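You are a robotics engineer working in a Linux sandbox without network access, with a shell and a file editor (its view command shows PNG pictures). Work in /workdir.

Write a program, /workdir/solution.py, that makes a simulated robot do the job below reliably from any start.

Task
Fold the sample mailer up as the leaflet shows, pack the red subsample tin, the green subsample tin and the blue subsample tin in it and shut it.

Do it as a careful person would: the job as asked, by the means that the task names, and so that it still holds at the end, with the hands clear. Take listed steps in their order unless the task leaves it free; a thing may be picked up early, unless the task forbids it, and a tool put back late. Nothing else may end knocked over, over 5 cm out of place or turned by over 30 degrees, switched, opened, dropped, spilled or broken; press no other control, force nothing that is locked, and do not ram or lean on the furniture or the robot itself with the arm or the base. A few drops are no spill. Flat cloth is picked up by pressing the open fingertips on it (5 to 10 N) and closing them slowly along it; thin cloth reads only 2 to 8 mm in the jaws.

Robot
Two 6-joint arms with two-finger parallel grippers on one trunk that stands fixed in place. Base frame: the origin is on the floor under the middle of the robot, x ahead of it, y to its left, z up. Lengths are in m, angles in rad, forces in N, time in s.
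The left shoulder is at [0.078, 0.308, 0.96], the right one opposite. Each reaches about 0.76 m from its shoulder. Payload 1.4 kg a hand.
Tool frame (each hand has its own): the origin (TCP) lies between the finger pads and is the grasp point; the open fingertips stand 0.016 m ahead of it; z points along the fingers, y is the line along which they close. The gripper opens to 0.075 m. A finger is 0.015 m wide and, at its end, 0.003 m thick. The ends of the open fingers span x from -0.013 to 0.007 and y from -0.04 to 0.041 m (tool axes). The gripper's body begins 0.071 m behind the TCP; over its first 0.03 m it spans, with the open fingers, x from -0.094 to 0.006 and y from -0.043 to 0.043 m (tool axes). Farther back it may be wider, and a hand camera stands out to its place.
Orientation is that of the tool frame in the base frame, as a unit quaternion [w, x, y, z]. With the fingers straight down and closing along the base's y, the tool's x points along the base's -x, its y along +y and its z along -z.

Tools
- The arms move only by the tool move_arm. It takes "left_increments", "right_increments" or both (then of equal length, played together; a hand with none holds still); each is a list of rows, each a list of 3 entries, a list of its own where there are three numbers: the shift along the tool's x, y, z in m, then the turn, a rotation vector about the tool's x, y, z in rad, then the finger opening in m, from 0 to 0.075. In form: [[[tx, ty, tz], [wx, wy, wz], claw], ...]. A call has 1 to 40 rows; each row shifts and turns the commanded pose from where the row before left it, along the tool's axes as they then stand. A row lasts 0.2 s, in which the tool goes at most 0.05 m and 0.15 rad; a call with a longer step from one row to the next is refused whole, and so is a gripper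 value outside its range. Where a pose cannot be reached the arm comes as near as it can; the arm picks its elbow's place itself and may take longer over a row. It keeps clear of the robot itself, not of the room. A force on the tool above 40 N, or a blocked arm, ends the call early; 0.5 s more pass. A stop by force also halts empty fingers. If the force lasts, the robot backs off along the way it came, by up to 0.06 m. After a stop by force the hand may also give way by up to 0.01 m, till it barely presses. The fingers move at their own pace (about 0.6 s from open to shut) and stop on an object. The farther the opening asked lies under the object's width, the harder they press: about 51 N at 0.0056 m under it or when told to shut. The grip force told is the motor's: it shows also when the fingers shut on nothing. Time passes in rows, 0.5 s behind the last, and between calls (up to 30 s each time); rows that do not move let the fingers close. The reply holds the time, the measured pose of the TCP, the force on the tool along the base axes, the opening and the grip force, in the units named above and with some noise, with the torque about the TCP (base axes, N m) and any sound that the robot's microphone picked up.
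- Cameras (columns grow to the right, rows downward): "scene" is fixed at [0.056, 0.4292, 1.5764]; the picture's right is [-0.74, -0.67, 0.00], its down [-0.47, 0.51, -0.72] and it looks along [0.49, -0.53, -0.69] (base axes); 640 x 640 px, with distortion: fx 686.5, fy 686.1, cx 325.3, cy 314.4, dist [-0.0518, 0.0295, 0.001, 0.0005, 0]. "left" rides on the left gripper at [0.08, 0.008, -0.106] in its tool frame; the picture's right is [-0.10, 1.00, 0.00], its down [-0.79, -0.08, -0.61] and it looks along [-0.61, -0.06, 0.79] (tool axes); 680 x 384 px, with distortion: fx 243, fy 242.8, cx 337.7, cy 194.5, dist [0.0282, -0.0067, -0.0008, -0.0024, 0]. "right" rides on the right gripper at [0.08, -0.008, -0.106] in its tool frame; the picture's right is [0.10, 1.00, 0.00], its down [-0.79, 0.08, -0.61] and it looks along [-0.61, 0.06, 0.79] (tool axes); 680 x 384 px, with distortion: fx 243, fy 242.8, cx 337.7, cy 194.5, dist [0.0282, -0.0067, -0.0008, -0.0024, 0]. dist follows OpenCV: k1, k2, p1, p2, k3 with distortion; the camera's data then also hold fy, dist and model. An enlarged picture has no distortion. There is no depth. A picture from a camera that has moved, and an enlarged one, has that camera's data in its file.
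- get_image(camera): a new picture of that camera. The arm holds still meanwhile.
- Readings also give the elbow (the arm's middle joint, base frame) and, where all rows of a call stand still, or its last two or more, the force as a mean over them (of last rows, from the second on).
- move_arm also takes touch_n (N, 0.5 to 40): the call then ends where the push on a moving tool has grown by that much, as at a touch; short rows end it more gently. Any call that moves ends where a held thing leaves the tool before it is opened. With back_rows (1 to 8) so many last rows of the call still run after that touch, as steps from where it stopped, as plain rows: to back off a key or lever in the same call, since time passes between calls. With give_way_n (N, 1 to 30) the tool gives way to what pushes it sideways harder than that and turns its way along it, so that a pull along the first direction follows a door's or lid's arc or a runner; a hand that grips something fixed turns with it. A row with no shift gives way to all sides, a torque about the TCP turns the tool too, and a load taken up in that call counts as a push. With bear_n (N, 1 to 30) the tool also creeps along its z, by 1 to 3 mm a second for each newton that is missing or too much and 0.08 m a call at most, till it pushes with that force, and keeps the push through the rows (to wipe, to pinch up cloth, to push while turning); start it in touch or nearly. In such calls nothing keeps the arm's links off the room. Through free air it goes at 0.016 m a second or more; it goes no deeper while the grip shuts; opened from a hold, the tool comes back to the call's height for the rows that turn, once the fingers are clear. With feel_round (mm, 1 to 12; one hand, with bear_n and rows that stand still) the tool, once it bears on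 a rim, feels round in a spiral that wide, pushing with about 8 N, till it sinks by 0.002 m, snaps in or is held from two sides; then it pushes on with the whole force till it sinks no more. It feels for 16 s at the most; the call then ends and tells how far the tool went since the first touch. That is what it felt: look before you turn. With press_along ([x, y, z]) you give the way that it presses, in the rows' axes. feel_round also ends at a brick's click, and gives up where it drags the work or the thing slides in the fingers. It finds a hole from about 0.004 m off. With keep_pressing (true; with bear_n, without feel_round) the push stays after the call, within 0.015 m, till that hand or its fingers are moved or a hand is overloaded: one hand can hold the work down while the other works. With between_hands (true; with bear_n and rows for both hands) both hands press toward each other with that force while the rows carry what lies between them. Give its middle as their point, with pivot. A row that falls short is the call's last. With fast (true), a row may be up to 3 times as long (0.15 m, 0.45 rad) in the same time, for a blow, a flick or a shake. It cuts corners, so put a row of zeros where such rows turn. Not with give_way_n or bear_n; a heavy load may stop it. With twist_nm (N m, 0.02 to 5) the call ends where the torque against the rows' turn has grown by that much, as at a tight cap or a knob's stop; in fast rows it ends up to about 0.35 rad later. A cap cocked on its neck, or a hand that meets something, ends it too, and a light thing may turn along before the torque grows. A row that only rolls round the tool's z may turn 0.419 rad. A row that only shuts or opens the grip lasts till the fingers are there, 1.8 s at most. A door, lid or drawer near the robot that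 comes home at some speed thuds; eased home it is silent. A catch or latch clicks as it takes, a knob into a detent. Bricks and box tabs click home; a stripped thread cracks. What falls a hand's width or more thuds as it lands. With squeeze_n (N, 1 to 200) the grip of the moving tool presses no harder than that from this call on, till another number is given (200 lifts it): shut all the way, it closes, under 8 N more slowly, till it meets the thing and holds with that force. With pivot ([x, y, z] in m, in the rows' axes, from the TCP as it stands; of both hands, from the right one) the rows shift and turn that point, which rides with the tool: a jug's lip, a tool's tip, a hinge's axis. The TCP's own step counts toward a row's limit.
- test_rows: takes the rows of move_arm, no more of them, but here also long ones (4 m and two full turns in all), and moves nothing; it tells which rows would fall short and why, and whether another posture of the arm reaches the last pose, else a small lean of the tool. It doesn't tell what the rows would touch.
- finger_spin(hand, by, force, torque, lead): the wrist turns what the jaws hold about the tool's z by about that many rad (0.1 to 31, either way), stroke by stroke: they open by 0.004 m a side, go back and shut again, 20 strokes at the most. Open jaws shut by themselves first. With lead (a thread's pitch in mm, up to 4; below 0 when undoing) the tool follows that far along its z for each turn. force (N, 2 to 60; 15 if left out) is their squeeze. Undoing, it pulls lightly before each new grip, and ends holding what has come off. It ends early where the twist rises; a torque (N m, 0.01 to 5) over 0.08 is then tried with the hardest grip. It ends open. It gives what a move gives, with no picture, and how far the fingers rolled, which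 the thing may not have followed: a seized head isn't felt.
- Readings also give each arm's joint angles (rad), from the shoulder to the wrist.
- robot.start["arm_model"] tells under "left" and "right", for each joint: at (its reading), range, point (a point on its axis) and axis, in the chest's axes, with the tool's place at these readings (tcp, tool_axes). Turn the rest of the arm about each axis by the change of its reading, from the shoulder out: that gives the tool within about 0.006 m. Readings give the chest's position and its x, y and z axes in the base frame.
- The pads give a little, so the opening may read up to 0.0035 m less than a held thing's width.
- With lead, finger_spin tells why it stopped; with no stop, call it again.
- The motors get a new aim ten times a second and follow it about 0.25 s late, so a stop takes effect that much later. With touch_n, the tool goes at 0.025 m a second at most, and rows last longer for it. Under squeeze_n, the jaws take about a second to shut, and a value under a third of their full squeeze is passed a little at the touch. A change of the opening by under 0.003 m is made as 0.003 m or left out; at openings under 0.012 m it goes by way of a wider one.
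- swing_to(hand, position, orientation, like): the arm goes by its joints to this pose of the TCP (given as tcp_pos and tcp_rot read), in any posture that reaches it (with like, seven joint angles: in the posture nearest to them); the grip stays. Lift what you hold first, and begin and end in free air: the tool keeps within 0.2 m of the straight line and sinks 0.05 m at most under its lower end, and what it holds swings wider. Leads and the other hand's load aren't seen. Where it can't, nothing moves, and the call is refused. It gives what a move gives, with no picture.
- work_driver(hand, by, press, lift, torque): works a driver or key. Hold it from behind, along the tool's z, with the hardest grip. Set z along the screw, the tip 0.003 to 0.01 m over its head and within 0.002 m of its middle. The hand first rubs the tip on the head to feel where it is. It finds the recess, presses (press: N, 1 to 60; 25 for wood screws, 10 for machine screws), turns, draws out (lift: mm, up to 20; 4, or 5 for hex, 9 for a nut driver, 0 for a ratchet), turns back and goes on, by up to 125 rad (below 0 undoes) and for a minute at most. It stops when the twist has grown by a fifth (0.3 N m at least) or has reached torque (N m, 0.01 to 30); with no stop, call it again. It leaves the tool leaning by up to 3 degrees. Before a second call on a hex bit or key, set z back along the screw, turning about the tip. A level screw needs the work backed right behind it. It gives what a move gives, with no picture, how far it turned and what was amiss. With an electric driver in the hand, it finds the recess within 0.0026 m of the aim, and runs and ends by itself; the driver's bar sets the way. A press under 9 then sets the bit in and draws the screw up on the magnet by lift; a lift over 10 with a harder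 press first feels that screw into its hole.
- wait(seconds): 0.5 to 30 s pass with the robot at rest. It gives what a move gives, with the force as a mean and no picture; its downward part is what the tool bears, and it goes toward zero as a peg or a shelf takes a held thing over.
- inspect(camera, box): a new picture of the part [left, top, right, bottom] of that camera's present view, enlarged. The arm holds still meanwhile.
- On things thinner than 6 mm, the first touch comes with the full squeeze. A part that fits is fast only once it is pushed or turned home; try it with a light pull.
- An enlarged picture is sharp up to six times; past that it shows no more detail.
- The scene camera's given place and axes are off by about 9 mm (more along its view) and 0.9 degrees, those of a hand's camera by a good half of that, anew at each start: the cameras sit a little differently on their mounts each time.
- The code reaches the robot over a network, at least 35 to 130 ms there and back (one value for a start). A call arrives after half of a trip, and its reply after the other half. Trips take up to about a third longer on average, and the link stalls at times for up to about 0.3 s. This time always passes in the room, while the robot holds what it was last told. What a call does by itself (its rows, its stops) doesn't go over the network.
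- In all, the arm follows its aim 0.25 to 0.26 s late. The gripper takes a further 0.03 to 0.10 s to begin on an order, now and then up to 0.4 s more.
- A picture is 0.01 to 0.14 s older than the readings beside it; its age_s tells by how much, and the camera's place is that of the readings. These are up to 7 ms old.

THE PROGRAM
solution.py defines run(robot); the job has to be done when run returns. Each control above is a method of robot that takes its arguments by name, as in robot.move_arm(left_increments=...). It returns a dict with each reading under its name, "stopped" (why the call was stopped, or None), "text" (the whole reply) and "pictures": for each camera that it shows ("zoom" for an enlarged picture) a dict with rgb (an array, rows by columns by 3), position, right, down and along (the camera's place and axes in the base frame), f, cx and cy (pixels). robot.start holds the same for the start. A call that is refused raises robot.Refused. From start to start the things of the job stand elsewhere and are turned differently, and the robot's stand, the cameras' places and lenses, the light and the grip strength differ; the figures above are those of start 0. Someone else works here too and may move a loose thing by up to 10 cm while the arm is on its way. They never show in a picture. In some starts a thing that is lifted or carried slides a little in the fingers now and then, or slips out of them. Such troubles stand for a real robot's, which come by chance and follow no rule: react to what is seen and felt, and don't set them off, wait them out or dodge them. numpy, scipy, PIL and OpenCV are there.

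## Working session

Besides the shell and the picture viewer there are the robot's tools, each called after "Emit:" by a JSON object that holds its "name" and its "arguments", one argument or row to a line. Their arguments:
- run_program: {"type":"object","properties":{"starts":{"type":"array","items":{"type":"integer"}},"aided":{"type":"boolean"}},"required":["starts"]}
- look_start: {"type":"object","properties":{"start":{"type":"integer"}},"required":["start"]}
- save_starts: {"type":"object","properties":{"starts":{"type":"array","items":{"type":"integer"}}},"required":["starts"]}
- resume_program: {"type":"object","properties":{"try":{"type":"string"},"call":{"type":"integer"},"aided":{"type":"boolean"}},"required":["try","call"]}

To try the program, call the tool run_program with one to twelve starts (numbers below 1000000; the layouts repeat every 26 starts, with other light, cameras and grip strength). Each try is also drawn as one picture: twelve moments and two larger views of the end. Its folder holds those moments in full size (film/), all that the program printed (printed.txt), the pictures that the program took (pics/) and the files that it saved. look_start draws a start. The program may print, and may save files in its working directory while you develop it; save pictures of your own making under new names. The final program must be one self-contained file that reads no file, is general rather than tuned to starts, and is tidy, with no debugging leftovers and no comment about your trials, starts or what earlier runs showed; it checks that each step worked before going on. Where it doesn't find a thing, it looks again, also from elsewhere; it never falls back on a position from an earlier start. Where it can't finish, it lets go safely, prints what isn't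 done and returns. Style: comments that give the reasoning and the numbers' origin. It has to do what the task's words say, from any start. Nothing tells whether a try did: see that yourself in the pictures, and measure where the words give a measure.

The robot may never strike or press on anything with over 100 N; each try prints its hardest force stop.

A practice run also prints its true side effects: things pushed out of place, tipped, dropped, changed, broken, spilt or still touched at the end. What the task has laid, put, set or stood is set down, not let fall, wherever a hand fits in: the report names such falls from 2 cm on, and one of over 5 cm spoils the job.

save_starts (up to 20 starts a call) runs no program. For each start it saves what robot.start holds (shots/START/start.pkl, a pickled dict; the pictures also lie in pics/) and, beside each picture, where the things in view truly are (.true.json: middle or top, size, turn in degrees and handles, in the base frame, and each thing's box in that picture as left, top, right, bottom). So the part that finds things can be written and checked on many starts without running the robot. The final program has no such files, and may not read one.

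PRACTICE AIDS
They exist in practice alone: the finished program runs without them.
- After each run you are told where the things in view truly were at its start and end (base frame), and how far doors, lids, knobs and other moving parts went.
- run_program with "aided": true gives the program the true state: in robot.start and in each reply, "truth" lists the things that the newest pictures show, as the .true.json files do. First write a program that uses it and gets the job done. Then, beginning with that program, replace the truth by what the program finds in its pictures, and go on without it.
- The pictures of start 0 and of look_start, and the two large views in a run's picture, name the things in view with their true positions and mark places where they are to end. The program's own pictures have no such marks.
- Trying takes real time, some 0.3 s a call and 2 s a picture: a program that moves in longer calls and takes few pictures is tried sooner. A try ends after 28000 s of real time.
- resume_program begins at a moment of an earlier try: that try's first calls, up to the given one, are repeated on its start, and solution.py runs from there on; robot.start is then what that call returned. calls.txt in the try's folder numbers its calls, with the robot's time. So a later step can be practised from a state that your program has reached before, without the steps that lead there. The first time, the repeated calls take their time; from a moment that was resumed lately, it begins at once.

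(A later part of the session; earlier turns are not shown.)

```bash
cd /workdir && ls && cat e.py && cat prims.py
```

```text
base.py
cal
cal1.py
cal2.py
cal3.py
e.py
hand.pkl
hm.py
k.py
last.sh
lib.py
mk.sh
mock.py
mont.py
near.py
old
pics
prims.py
rp.py
runs
s1.py
shots
solution.py
src
start0
v
def run(robot):
    x=resume(robot,'089','s2'); x.move(R=x.T(200,-20,130,90,22,0,75)); x.travel(R=Aim(x.W(175,-10,150),rot(UP,-6)@x.model().hand(90,68),0.075)); x.save('s3'); shut(x,'left'); x.save('v')
def pry(x,jobs,end=22,squeeze=12,down=18,start=-2.3,gap=67):
    g=x.g; m=x.model()
    def Q(lean,F=0,z=2.8,gap=gap,wc=gap+8):
        o={}
        for hand,(heel,way,spin) in jobs.items():
            way=m.axes@np.array([*way,0.0]); base=m.hand(spin); f=np.sign(base[:,1]@way)
            R=rot(np.cross(way,UP),lean)@base
            o[hand]=Aim(m.at(*heel,z+2.5*max(0,math.sin(math.radians(lean))))+f*gap/2000*R[:,1],R,wc/1000,-F*UP)
        return o
    def seq(*qs): return {h:[q[h] for q in qs] for h in jobs}
    G=gap+8; late=down if end<25 else 11
    g.travel(Q(start,0,50,G)); g.move(Q(start,0,12,G)); g.settle(*jobs)
    g.move(seq(Q(start,0,2.8,G),Q(start,down,2.8,G)),step=0.005)
    g.move(Q(start,down,wc=0),hold=5,squeeze_n=squeeze)
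    g.move(seq(Q(20,down,wc=0,gap=gap-4),Q(end,late,wc=0,gap=gap-4)),swing=0.05); x.look('crack',''.join(h[0] for h in jobs))
    g.move(Q(end,late,gap=gap-4),hold=3,squeeze_n=200); g.move(seq(Q(end,0,3,G),Q(end/2,0,30,G),Q(0,0,60,G))); x.look('re','',update=True)
def hold(x,hand,u,v,lu,lv,F=20,w=0,spin=None,above=50):
    side=x.g.arms[hand].side
    H=lambda z,F=0:x.T(u,v,z,90*side if spin is None else spin,lu,lv,w,(0,-0.006*lv*F,-F),low=True)
    x.g.travel({hand:H(above)}); x.g.move({hand:H(10)},step=0.008); x.g.settle(hand); x.g.move({hand:[H(2.8),H(2.8,F)]},step=0.005)
    return H
def fork(m,ax,depth,force,u=65,opening=0.04):
    tip=m.on('front',u,-109.3,-1.4)+depth/1000*ax[:,2]
    tip-=ax[:,2]*max(0,TABLE+0.003+0.006*abs(ax[2,0])+0.0025*abs(ax[2,1])-tip[2])/-ax[2,2]
    return Aim(tip+ax[:,1]*np.sign(ax[:,1]@m.axes[:,1])*opening/2,ax,opening,force)
def tilted(m,th):
    a=m.folded({'back':th}); R=rot(m.axes[:,0],-th); p=m.at(0,51.5,1.4)
    a.frames={'base':(R@m.axes,p+R@(m.at(0,0,1.4)-p))}; return a
def lift_base(x):
    T=x.T; g=x.g; m=x.model(); ax=m.hand(90,8,-25); V=m.axes[:,1]; f0=m.angles['front']
    def Lf(th,k=1,f=None,depth=16):
        a=tilted(m.folded({'front':f0 if f is None else f}),th); e=a.on('front',65,-109.3); r=unit(m.at(65,51.5,0)-e)
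        return fork(a,ax,min(depth,((e[2]-TABLE)*1000-2)/0.9),k*(np.interp(th,(25,60),(2.5,0.8))*r+np.interp(th,(10,30),(2.2,1.2))*np.cross(m.axes[:,0],r)))
    p=Lf(0,0); back=p.but(tip=p.tip-0.012*V)
    x.move(R=back.but(tip=back.tip+0.05*UP))
    H=hold(x,'left',-45,85,-22,0,w=30)
    x.move(R=back.but(tip=back.tip+0.006*UP)); g.settle('right'); x.move(R=[back,p,p.but(push=2.5*V)],step=0.004)
    x.move(R=[Lf(0,1,f0+4),Lf(0,1,15),Lf(0,1,22)],step=0.006)
    x.move(R=[Lf(t,1,22) for t in (3,10,20,30,40,50,60,72)],step=0.01); x.look('lift'); chk('72',tilted(m,70),H(2.8),Lf(70))
    e=Lf(30,0)
    x.move(R=[Lf(72,0,20),Lf(50,0,15),e,e.but(tip=e.tip-0.025*V),e.but(tip=e.tip-0.025*V+0.05*UP),T(260,-20,170,60,30,0)],step=0.02)
    x.move(L=[H(2.8),H(10),T(-45,50,70,-90,-22,0)],step=0.01); x.look('free',update=True)
def wing_sweep(x,top=163):
    T=x.T; g=x.g
    H=lambda z,F=0:T(-30,0,z,-90,-18,-7,0,(0,0,-F),low=True)
    a=g.arms['left'].aim.but(push=np.zeros(3)); x.move(L=[a,a.but(tip=a.tip+0.008*UP),H(10)],step=0.01); g.settle('left'); x.move(L=[H(2.8),H(2.8,20)],step=0.005)
    x.look('held',update=True)
    if MOCK: x.ang.update(bw=30,fw=50)
    m=x.model(); U=m.axes[:,0]; V=m.axes[:,1]
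    def W(th,sw,p,opening=0,M=0.17,down=None,u=94,r=126):
        a=m.folded({'back':th,'right wing':p}); fr=a.frame('back')[0]; t=math.radians(th)
        F=fr@[0,0,M/r*1000] if down is None else -down*UP-V*(M/r*1000+down*math.cos(t))/math.sin(t)
        q=Aim(a.on('right wing',u,51.5+r),rot(U,th-90)@rot(UP,-p)@m.hand(90,90-sw),opening,F); chk(th,a,H(2.8) if th<90 else None,q); return q
    th=m.angles['back']; w0=W(th,-5,28,0.046,0); n=m.frame('back')[0][:,2]; w1=w0.but(tip=w0.tip-0.013*n); out=w1.but(tip=w1.tip+U*0.05)
    x.travel(R=out.but(tip=out.tip+UP*0.06)); x.move(R=out); g.settle('right'); x.move(R=w1,step=0.01)
    x.move(R=[w0.but(opening=0.02)]); x.move(R=w0.but(opening=0),squeeze_n=10,hold=4)
    for t,sw,p in ((42,3,26),(54,10,22),(66,20,15),(78,32,5),(89,35,-5)):
        g.follow('right',[W(t,sw,p)],step=0.012,most=2)
    x.move(R=W(89,35,-3),squeeze_n=200,hold=3,leaning=True); x.move(R=W(89,35,-3,down=10),leaning=True); x.look('89')
    x.move(L=[H(2.8),H(10),T(-40,-10,70,-90,-18,-10),T(-200,-40,90,-90,-18,-5),T(-215,40,110,-90,-15,8)],step=0.03)
    Wd=lambda t,d,M:W(t,35,np.interp(t,(89,110,150),(-3,-6,-22)),down=d,M=M)
    x.move(R=[Wd(*k) for k in ((98,10,0.18),(108,8,0.19),(120,6,0.19),(140,4.5,0.24))],step=0.008,leaning=True); x.look('140',update=True)
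    x.save('d0'); back_press(x,Wd,top)
    x.move(R=Wd(134,3,0.16))
    x.move(R=[Wd(*k) for k in ((120,5,0.12),(105,7,0.06),(94,7,0),(94,0,0))],step=0.012)
    e=W(94,35,0,0.04,0); x.move(R=e,hold=2); e=e.but(tip=e.tip-0.04*e.axes[:,2]); x.move(R=[e,e.but(tip=e.tip+m.axes@[0.06,-0.03,0])]); x.look('rest',update=True)
def back_press(x,Wd,top=163):
    g=x.g; m=x.model(); V=m.axes[:,1]
    def P(th,F=0,gap=0):
        a=m.folded({'back':th}); p=Aim(a.on('back',-45,51.5+45,-1.4-gap)+0.003*UP,m.hand(-90,-25,3),0,-F*(UP+V*np.interp(th,(130,150),(0.27,0.05))))
        chk(f'P{th}',a,p,Wd(min(th,150),0,0)); return p
    p=P(134,0,8); out=p.but(tip=p.tip+0.02*UP+0.01*V)
    x.move(L=[out.but(tip=out.tip-0.1*m.axes[:,0]+0.02*UP),out,p]); x.move(L=[P(136),P(140,7)],step=0.005); x.look('on')
    for t,F in ((150,13),(157,18),(top,22)):
        x.move(L=P(t,F),R=Wd(min(t,150),1.5,0.08),step=0.004)
    x.robot.wait(seconds=8); x.look('pressed')
    x.move(L=[P(152,6),P(140,4)],R=[Wd(146,2,0.1),Wd(138,3,0.15)],step=0.006); x.look('back')
    x.move(L=[P(136),p,out,out.but(tip=out.tip-0.1*m.axes[:,0]+0.02*UP),x.T(-240,20,110,-90,-20,0)],step=0.02); x.look('left')
def poke_back(x,hand,top=97):
    g=x.g; s=g.arms[hand].side; m=x.model(); U=m.axes[:,0]*s
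    def K(th,F=0,gap=0):
        a=m.folded({'back':th}); fr=a.frame('back')[0]; ax=rot(m.axes[:,0],th-90)@m.hand(s*90,s*58)
        p=Aim(a.on('lid',s*92,51.5+112,-1.4-gap+20),ax,0.04,fr[:,2]*F); chk(f'K{th}',a,**{hand[0].upper():p}); return p
    th=m.angles['back']; p=K(th,0,15); out=p.but(tip=p.tip-0.06*p.axes[:,2])
    g.travel({hand:out}); g.move({hand:p}); g.follow(hand,[K(top,0.8)],step=0.008,most=1); x.look('poke',hand[0])
    g.move({hand:K(84,0,4)},step=0.008); p=g.arms[hand].aim; g.move({hand:p.but(tip=p.tip-0.06*p.axes[:,2])}); x.look('rest',hand[0],update=True)
def front_sweep(x,top=104):
    g=x.g; T=x.T
    H=hold(x,'left',-38,24,-22,0,w=36,F=22,above=60); x.look('held',update=True)
    m=x.model(); V=m.axes[:,1]; th=m.angles['front']; W=0.026
    def Fk(t,k=1):
        ax=m.hand(90,np.interp(t,(40,90),(12,28)),-40); a=m.folded({'front':t}); fr=a.frame('front')[0]
        F=k*(fr@[0,np.interp(t,(20,50),(1.5,0)),np.interp(t,(th,th+10,50),(1.5,3.5,3.2))])
        p=fork(a,ax,np.interp(t,(th,50),(8,10)),F,u=40,opening=W)
        q=Aim(a.on('front',40,-51.5-48,-1.4)+ax[:,1]*np.sign(ax[:,1]@V)*W/2,ax,W,F)
        p=p.toward(q,np.interp(t,(40,55),(0,1))); chk(t,a,H(2.8),p); return p
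    p=Fk(th,0); back=p.but(tip=p.tip-0.014*V)
    x.travel(R=back.but(tip=back.tip+0.07*UP))
    x.move(R=back.but(tip=back.tip+0.006*UP)); g.settle('right'); x.move(R=[back,p,p.but(push=1.5*V)],step=0.004)
    g.crank('right',Fk,th,50); x.look('50')
    if not MOCK and x.ang['fw']<35: raise Trouble('fork')
    g.crank('right',Fk,50,top,lead=16)
    x.look('top')
    e=Fk(40,0); x.move(R=[Fk(t,0) for t in (90,70,55)]+[e,e.but(tip=e.tip-0.015*V),e.but(tip=e.tip-0.015*V+0.04*UP),T(200,-60,110,90,28,-15)],step=0.015); x.look('rest',update=True)
    return H
def ear(x,hand,wall,top=138,r=32):
    g=x.g; s=g.arms[hand].side; other=HANDS[s<0]; m=x.model(); U=m.axes[:,0]*s; sv=1 if wall=='back' else -1
    name=f'{hand} {wall} ear'; t0=m.angles[name]
    if sv<0: P=((90,75,45,-10),(120,90,42,0))
    elif t0<38: P=((-12,-30,42,-14),(10,-30,44,-28),(50,-30,44,-30),(70,-30,46,-36),(92,-30,50,-34)); top=94
    else: P=((45,80,45,-32),(70,80,43,-28),(110,80,42,-26),(138,80,38,-30))
    def E(t,F=1.6,gap=0):
        a=m.folded({name:t}); k,*cs=zip(*P)
        spin,lu,lv=[np.interp(t,k,c) for c in cs]
        p=touching(a,name,s*(90+r),sv*(51.5+22),m.hand(s*spin,s*lu,lv),F); p=p.but(tip=p.tip-gap*a.frame(name)[0][:,2])
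        if t<=top: chk(f'{name} {t}',a,**{hand[0].upper():p,other[0].upper():g.arms[other].aim})
        return p
    p=E(t0,0,0.009); out=p.but(tip=p.tip+0.04*U+0.01*UP)
    x.g.travel({hand:out.but(tip=out.tip+0.01*UP)}); g.move({hand:[out,p]})
    g.crank(hand,E,t0,top,lead=20,most=2.5); x.robot.wait(seconds=6)
    x.look(name,hand[0])
    e=E(top-62,0); g.move({hand:[E(top-25,0),E(top-45,0),e,e.but(tip=e.tip+0.04*U),e.but(tip=e.tip+0.08*U+0.05*UP)]},step=0.02); x.look('rest',hand[0],update=True)
    if MOCK: x.ang[hand[0]+wall[0]+'e']=top-50
DEBUG=False
def ears(x,hand,top=138):
    for wall in ('back','front'):
        for _ in range(3):
            ear(x,hand,wall,top)
            if x.ang[hand[0]+wall[0]+'e']>68: break
        else: raise Trouble('ear')
def unhold(x,hand,up=70):
    a=x.g.arms[hand].aim; a=a.but(push=np.zeros(3)); x.g.move({hand:[a,a.but(tip=a.tip+0.008*UP),a.but(tip=a.tip+up/1000*UP)]},step=0.02)
def jaw(m,s,point,lean,opening,finger,push=(0,0,0),lv=0):
    ax=m.hand(0,s*lean,lv); out=ax[:,1]*np.sign(ax[:,1]@m.axes[:,0]*s)
    return Aim(point-finger*out*opening/2,ax,opening,push)
def side(x,hand,V=-18,LV=-27,skip=False):
    g=x.g; s=g.arms[hand].side; other=HANDS[s<0]; m=x.model(); U=m.axes[:,0]*s; I=hand+' inner'; O=hand+' outer'; W=0.044
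    def S(o,t,i): return m.folded({O:o,hand+' top':t,I:i})
    def ck(tag,a,p): chk(tag,a,**{hand[0].upper():p,other[0].upper():g.arms[other].aim}); return p
    def look(tag): x.look2(tag,hand)
    i0=m.angles[I]+m.angles[hand+' top']
    def A(o,k=1,r=39):
        a=S(o,np.interp(o,(0,25),(0,8*k)),np.interp(o,(0,4,25),(i0,i0+10,18+7*k))); fr=a.frame(I)[0]; lv=np.interp(o,(30,80),(0,LV-8))
        e=a.on(I,s*213.7,V,-1.4); d=min(0.012,(e[2]-TABLE-0.003)/math.cos(math.radians(48)))
        F=k*fr@[-s*np.interp(o,(8,25),(0.8,-0.3)),0,1.2]
        p=jaw(m,s,e+d*m.hand(0,s*48)[:,2],48,W,1,F); q=jaw(m,s,a.on(I,s*(158+r),V,-1.4),48,W,1,F,lv)
        return ck(o,a,p.toward(q,np.interp(o,(10,28),(0,1))))
    def B(f,gap=0):
        k=(66,124,156,180,204,230); I_=lambda *v:np.interp(f,k,v)
        o=I_(47,92,92,91,90,89); t=I_(3,9,36,56,76,82); a=S(o,t,f-o-t); lean=I_(48,44,28,18,16,8)
        F=a.frame(I)[0]@[s*I_(0,0.3,1.6,2,2,1.4),0,I_(0,1.5,3.8,3.8,3.6,2.2)]
        return ck(f'B{f}',a,jaw(m,s,a.on(I,s*(158+I_(12,12,12,13,15,28)),V,-1.4-gap)+0.002*UP,lean,I_(40,40,40,40,40,38)/1000,-1,F,I_(-10,LV-8,LV-4,LV-2,LV-2,LV)))
    if not skip:
        p=A(0,0); out=p.but(tip=p.tip+0.022*U)
        g.travel({hand:out.but(tip=out.tip+0.04*UP)}); g.move({hand:out.but(tip=out.tip+0.005*UP)}); g.settle(hand); g.move({hand:[out,p]},step=0.006)
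        g.crank(hand,A,0,28,lead=7,most=2); x.look('28',hand[0])
        if not MOCK and x.ang.get(hand[0]+'ow',0)<12: raise Trouble('outer')
        g.crank(hand,A,28,92,lead=14,most=2); look('92'); x.robot.wait(seconds=3)
        if not MOCK and x.ang.get(hand[0]+'ow',0)<70: raise Trouble('outer')
        e=A(42,0); e=e.but(tip=e.tip-0.035*e.axes[:,2]); q=B(66,16); e2=q.but(tip=q.tip-0.05*q.axes[:,2])
        g.move({hand:[A(75,0.5),A(58,0),A(42,0),e,e2,q,B(66,6)]},step=0.015); look('free'); x.save('g'+hand[0])
    if skip: g.move({hand:B(66,6)})
    for a,b in ((66,124),(124,160),(160,204),(204,230)):
        g.crank(hand,B,a,b,lead=24,most=3); look(str(b))
        if not MOCK and x.ang.get(hand[0]+'ow',0)<75: raise Trouble('outer')
    x.save('h'+hand[0])
def hold_wall(x,hand,F=18,to=88,u=62,lean=28):
    g=x.g; s=g.arms[hand].side; m=x.model()
    def H(th,w,F=0,h=35,M=0):
        a=m.folded({'front':th}); p=Aim(a.on('front',s*u,-51.5-h),rot(m.axes[:,0],90-th)@m.hand(s*90,s*lean),w,-F*UP); chk(f'H{th}',a,**{hand[0].upper():p}); return p
    th=m.angles['front']
    g.travel({hand:H(th,0.03,h=100)}); g.move({hand:[H(th,0.03,h=65),H(th,0.03)]}); g.settle(hand)
    g.move({hand:H(th,0)},hold=4,squeeze_n=200)
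    g.move({hand:[H(t,0,f) for t,f in ((th,4),((th+to)/2,8),(to,10),(to,F))]},swing=0.06); x.look('pinch',hand[0],update=True)
    return H
def let_go(x,hand):
    g=x.g; s=g.arms[hand].side; a=g.arms[hand].aim.but(push=np.zeros(3))
    g.move({hand:a}); g.move({hand:a.but(opening=0.025)},hold=1); a=a.but(opening=0.025)
    g.move({hand:[a.but(tip=a.tip+0.05*UP),a.but(tip=a.tip+0.06*UP+0.16*s*x.M[:,0]-0.03*x.M[:,1])]})
def latch(x,hand,V=-18,LV=-27,h=14,sq=30):
    g=x.g; arm=g.arms[hand]; s=arm.side; x.look('b',hand[0],update=True); m=x.model(); c0=getattr(g,'clicks',0)
    def Ro(lean,F,gap=0):
        a=math.radians(abs(lean)); d=(h+9.5*math.sin(a))/math.cos(a) if lean>0 else h; w=9.5*math.cos(a)+d*math.sin(a)+gap
        p=jaw(m,s,m.at(s*(85.1-gap/2 if lean>0 else 94.6+gap/2),V,61-d),-lean,w/1000,-1 if lean>0 else 1,-F*UP,LV).but(opening=w/1000 if gap else 0)
        chk(lean,m,**{hand[0].upper():p,HANDS[s<0][0].upper():g.arms[HANDS[s<0]].aim}); return p
    def look(t): x.look2(t,hand)
    C=lambda z,w:jaw(m,s,m.at(s*94.6,V,z),0,w,1,(0,0,0),LV)
    g.move({hand:[C(36,0.028),C(35,0.016),C(35,0.0095).but(opening=0)]},step=0.002,swing=0.05,hold=3); look('deep')
    g.move({hand:C(35,0.0095).but(opening=0.013)},hold=1); g.move({hand:Ro(0,0,3.5)},step=0.005); g.settle(hand); look('13')
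    g.move({hand:Ro(0,0)},hold=6,squeeze_n=sq); look('shut')
    for lean in (14,19,24):
        g.move({hand:Ro(lean,8)},swing=0.04); look(f'roll {lean}')
        if getattr(g,'clicks',0)>c0: break
    else:
        if not MOCK: raise Trouble('click')
    g.move({hand:arm.aim.but(opening=0.026,push=np.zeros(3))},hold=2,squeeze_n=200)
    p=Ro(0,0,18); g.move({hand:[p,p.but(tip=p.tip+0.05*UP)]},step=0.02); look('out')
def tin(x,hand,at,u,v=0):
    g=x.g; arm=g.arms[hand]; s=arm.side; m=x.model(); at=np.array([*at[:2],TABLE])
    def pick(at):
        d=at-arm.foot; az=math.degrees(math.atan2(d[1],d[0]))
        for lean in range(6,70,4):
            ax=rot('z',az)@rot('y',-lean)@DOWN
            G=lambda z,w:Aim(at+UP*z/1000+ax[:,2]*0.003,ax,w)
            if arm.reaches([G(50,0.07),G(9,0.07)],0.1): break
        log('lean',lean)
        g.travel({hand:G(45,0.072)}); g.settle(hand); g.move({hand:G(10,0.072)},step=0.015); g.settle(hand)
        g.move({hand:G(10,0.046)},hold=1); g.move({hand:G(10,0)},hold=3,squeeze_n=30); log(x.show('grip',hand[0]))
        return lean,G,(arm.tip[2]-TABLE)*1000
    a=arm.aim; g.move({hand:a.but(tip=m.at(s*200,-30,105))})
    lean,G,dz=pick(at)
    if lean>12:
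        spot=m.at(s*215,-20,0); S=lambda z,w:Aim(spot+UP*(z+dz)/1000+m.hand(s*20)@rot('y',-lean)[:,2]*0.003*[1,1,0],m.hand(s*20)@rot('y',-lean),w)
        g.move({hand:[G(22,0),S(14,0)]}); g.move({hand:S(1,0)},step=0.005); g.move({hand:S(1,0.06)},hold=2,squeeze_n=200); g.move({hand:S(35,0.07)})
        lean,G,dz=pick(spot)
    ax=m.hand(s*90,s*6)
    home=lambda w,z=95:Aim(m.at(s*190,-25,z),ax,w)
    P=lambda z,w=0,vv=v:Aim(m.at(u,vv,z+dz),ax,w)
    g.move({hand:[G(25,0),home(0,25),home(0,85),P(74,0,-10)]}); g.move({hand:P(45,0,-4)}); g.settle(hand); g.move({hand:[P(12),P(4)]},step=0.012); x.look('down',hand[0]); chk('P',m,**{hand[0].upper():P(3,0.047)})
    g.move({hand:P(4,0.047)},hold=2,squeeze_n=200); g.move({hand:[P(30,0.047),P(74,0.047,-10)]}); r=x.look('up',hand[0],update=True)
    g.move({hand:home(0.05)})
    if not MOCK: log([(np.round(x.model().flat('base',np.array(t['centre']))).tolist(),t['tilt']) for t in things(r) if 'tin' in t['name']])
def lid_back(x,hand,top=56):
    g=x.g; s=g.arms[hand].side; other=HANDS[s<0]; m=x.model()
    def L(t,F=3,gap=0):
        a=m.folded({'lid':-t}); ax=m.hand(s*90,s*32,np.interp(t,(0,55),(-38,-20))); n=a.frame('lid')[0][:,2]
        p=Aim(a.on('lid',s*52,109.4+75,1.4+2.5+gap),ax,0,-F*n); chk(t,a,**{hand[0].upper():p,other[0].upper():g.arms[other].aim}); return p
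    t0=-m.angles['lid']; p=L(t0,0,8); out=L(t0,0,40); out=out.but(tip=out.tip+0.04*s*m.axes[:,0])
    g.travel({hand:out}); g.move({hand:p}); g.crank(hand,L,t0,top,lead=18,most=2); x.look('back',hand[0])
    g.move({hand:[L(35,0),L(10,0),out]}); x.look('rest',hand[0],update=True)
    if MOCK: x.ang['l']=-22
def wing(x,hand,P=12,top=163):
    g=x.g; arm=g.arms[hand]; s=arm.side; other=HANDS[s<0]; m=x.model(); U=m.axes[:,0]*s; name=hand+' wing'; l0=m.angles['lid']; f0=m.angles[name]
    ax=rot(m.axes[:,0],-8)@rot(UP,-s*P)@m.hand(s*90,s*68); back=ax[:,1]*np.sign(ax[:,1]@m.axes[:,1]); W=0.056
    def ck(tag,a,p): chk(tag,a,**{hand[0].upper():p,other[0].upper():g.arms[other].aim}); return p
    def A(f,k=1,gap=0):
        a=m.folded({name:f,'lid':l0+k*np.interp(f,(f0,f0+15,90,120),(0,4,0,-4))})
        F=k*np.interp(f,(f0,f0+25),(0.5,2))*a.frame(name)[0][:,2]
        return ck(f,a,Aim(a.on(name,s*(81.7+np.interp(f,(60,120),(32,36))),109.4+56,-1.4-gap-np.interp(f,(0,90),(5,0)))+back*W/2,ax,W,F))
    def C(depth,w):
        a=m.folded({name:150}); corner=a.on('lid',s*83,109.4+58,-2)
        return ck('C',a,Aim(corner+ax[:,2]*depth/1000-back*w/2000,ax,w/1000))
    p=A(f0,0,8); out=p.but(tip=p.tip-0.045*ax[:,2])
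    g.travel({hand:out.but(tip=out.tip+0.02*UP)}); g.move({hand:[out,p]})
    for a,b in ((f0,95),(95,128)):
        g.crank(hand,A,a,b,lead=22,most=2.5); x.look2(f'w{b}',hand)
    g.move({hand:[C(36,44),C(45,36),C(48,31)]},step=0.005,hold=1); x.look2('clamp',hand)
    x.robot.wait(seconds=6)
    g.move({hand:[C(45,44),C(25,58),C(-10,62),C(-50,62)]},step=0.012); x.look('rest',hand[0],update=True); x.ang['l']=l0; x.look2('rest',hand)
    if MOCK: x.ang[hand[0]+'lw']=92
def wing_crack(x,hand,top=98,sw=20):
    g=x.g; arm=g.arms[hand]; s=arm.side; other=HANDS[s<0]; m=x.model(); name=hand+' wing'; l0=m.angles['lid']; f0=m.angles[name]
    def Pn(f,lid,w=0,depth=12):
        a=m.folded({name:f,'lid':lid}); fr=a.frame(name)[0]; c,sn=math.cos(math.radians(sw)),math.sin(math.radians(sw))
        z=fr@[-s*c,-sn,0]; X=fr@[s*sn,-c,0]; p=Aim(a.on(name,s*(81.7+depth),109.4+58),np.c_[X,np.cross(z,X),z],w)
        chk(f,a,**{hand[0].upper():p,other[0].upper():g.arms[other].aim}); return p
    l1=max(l0,-14); f1=max(f0,6); p=Pn(f1,l1,0.045); out=p.but(tip=p.tip-0.06*p.axes[:,2])
    g.travel({hand:out.but(tip=out.tip+0.02*UP)}); g.move({hand:[out,p]}); g.jaws(hand,0.012,2); g.jaws(hand,0,4,squeeze_n=200); x.look2('pinched',hand)
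    g.move({hand:[Pn(f,np.interp(f,(f1,50),(l1,-4))) for f in np.linspace(f1,top,7)[1:]]},swing=0.08); x.robot.wait(seconds=4); x.look2('top',hand)
    g.move({hand:[Pn(f,-4) for f in (80,62)]}); g.jaws(hand,0.04,2); p=Pn(62,-4,0.04); g.move({hand:p.but(tip=p.tip-0.06*p.axes[:,2])})
    g.travel({hand:Pn(15,-10,0.056,75)}); x.ang['l']=l0-1; x.look2('rest',hand)
    if MOCK: x.ang.update({hand[0]+'lw':52,'l':-16})
def tuck_crack(x,hand,top=96,lat=50,U=45):
    g=x.g; arm=g.arms[hand]; s=arm.side; other=HANDS[s<0]; m=x.model(); l0=m.angles['lid']; b0=m.angles['tuck']
    def Pn(b,lid,w=0,r=22,off=0):
        a=m.folded({'tuck':b,'lid':lid}); p=Aim(a.on('tuck',s*U,209.2+r),rot(m.axes[:,0],b+lid+off)@m.hand(s*90,s*lat),w)
        chk(b,a,**{hand[0].upper():p,other[0].upper():g.arms[other].aim}); return p
    off=max(0,6-b0-l0); p=Pn(b0,l0,0.056,off=off); out=p.but(tip=p.tip-0.065*p.axes[:,2])
    g.travel({hand:out.but(tip=out.tip+0.03*s*m.axes[:,0])}); g.move({hand:[out,p]}); g.move({hand:Pn(b0+off,l0,0.012)}); g.jaws(hand,0,4,squeeze_n=200); x.look2('pinched',hand)
    g.move({hand:[Pn(b,min(l0,76-b)) for b in np.linspace(b0+off,top,7)[1:]]},swing=0.08); x.robot.wait(seconds=4); x.look2('top',hand)
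    g.move({hand:[Pn(b,l0) for b in (top-20,top-42)]}); g.jaws(hand,0.04,2); p=Pn(top-42,l0,0.04); g.move({hand:p.but(tip=p.tip-0.07*p.axes[:,2])}); x.look2('rest',hand)
    if MOCK: x.ang['tf']=50
def shut(x,hand,B=113,r=28,U=30,lat=20):
    g=x.g; arm=g.arms[hand]; s=arm.side; other=HANDS[s<0]; m=x.model(); l0=m.angles['lid']; b0=m.angles['tuck']
    def look(t):
        q=x.robot.inspect(camera=other,box=[200,0,480,230]); a={} if MOCK else {''.join(w[0] for w in t['name'].split()[2:]):t['now'] for t in things(q) if 'now' in t}
        log(x.show(t,hand[0]),'|',' '.join(f"{k}={a[k]:.0f}" for k in ('l','tf') if k in a),angles(q).split(' t')[0])
    def axes(th): return rot(m.axes[:,0],th)@m.hand(s*90,s*lat)
    def K(l,b,th,w=None,k=1,gap=0):
        a=m.folded({'lid':l,'tuck':b}); ax=axes(th); back=ax[:,1]*np.sign(ax[:,1]@m.axes[:,1]); p=a.on('tuck',s*U,209.2+r,-1.4-gap)
        if w is None: n=a.frame('lid')[0][:,2]; w=(a.on('lid',0,200,-1.4)-p)@n/(back@n)
        F=k*np.interp(l,(20,34),(4.6,3))*rot(m.axes[:,0],np.interp(l,(-15,0,20,34),(0,0,18,8)))@-UP
        q=Aim(p+back*w/2-0.001*ax[:,2],ax,w,F); chk(f'K{l}',a,**{hand[0].upper():q,other[0].upper():g.arms[other].aim}); return q
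    def A(b):
        return K(np.interp(b,(b0,80,100,B),(l0,-2,9,17)),b,np.interp(b,(b0,B),(20,0)),0.042,np.interp(b,(b0,b0+35),(0.1,1)))
    p=K(l0,b0,20,0.042,0,8); g.travel({hand:p.but(tip=p.tip+0.03*UP)}); g.move({hand:p}); g.settle(hand); look('at')
    for bs in ((65,80),(90,100),(107,B)):
        g.follow(hand,[A(b) for b in bs],most=3.5,within=0.003,step=0.006); look(f'bent {bs[-1]}')
    x.save('t'); W=K(30,B,-3).opening
    g.follow(hand,[K(22,B,-3,W+0.002),K(29,B,-3,W)],most=3.5,within=0.003,step=0.006); look('pinch')
    for ls in ((36,44),(51,57),(62,67)):
        g.follow(hand,[K(l,B-max(0,l-62)*0.9,l-33,W) for l in ls],most=2,within=0.004,step=0.006); look(str(ls[-1]))
    x.save('u')
    def D(l,th,w,F,d=73):
        a=m.folded({'lid':l}); ax=axes(th); back=ax[:,1]*np.sign(ax[:,1]@m.axes[:,1])
        return Aim(a.on('lid',s*U,109.4+d,-1.4)-back*w/2,ax,w,-F*UP)
    g.move({hand:[D(68,25,0.039,2.5),D(70,12,0.045,3),D(72,5,0.048,3)]},step=0.006); look('up')
    g.move({hand:[D(80,5,0.048,4),D(90,5,0.048,6),D(92,5,0.048,8)]},step=0.005); look('down'); x.robot.wait(seconds=12)
    p=D(90,5,0.048,0); g.move({hand:[p,p.but(tip=p.tip+0.01*UP),p.but(tip=p.tip+0.06*UP)]},step=0.01); look('free'); x.robot.wait(seconds=10); look('later')
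```

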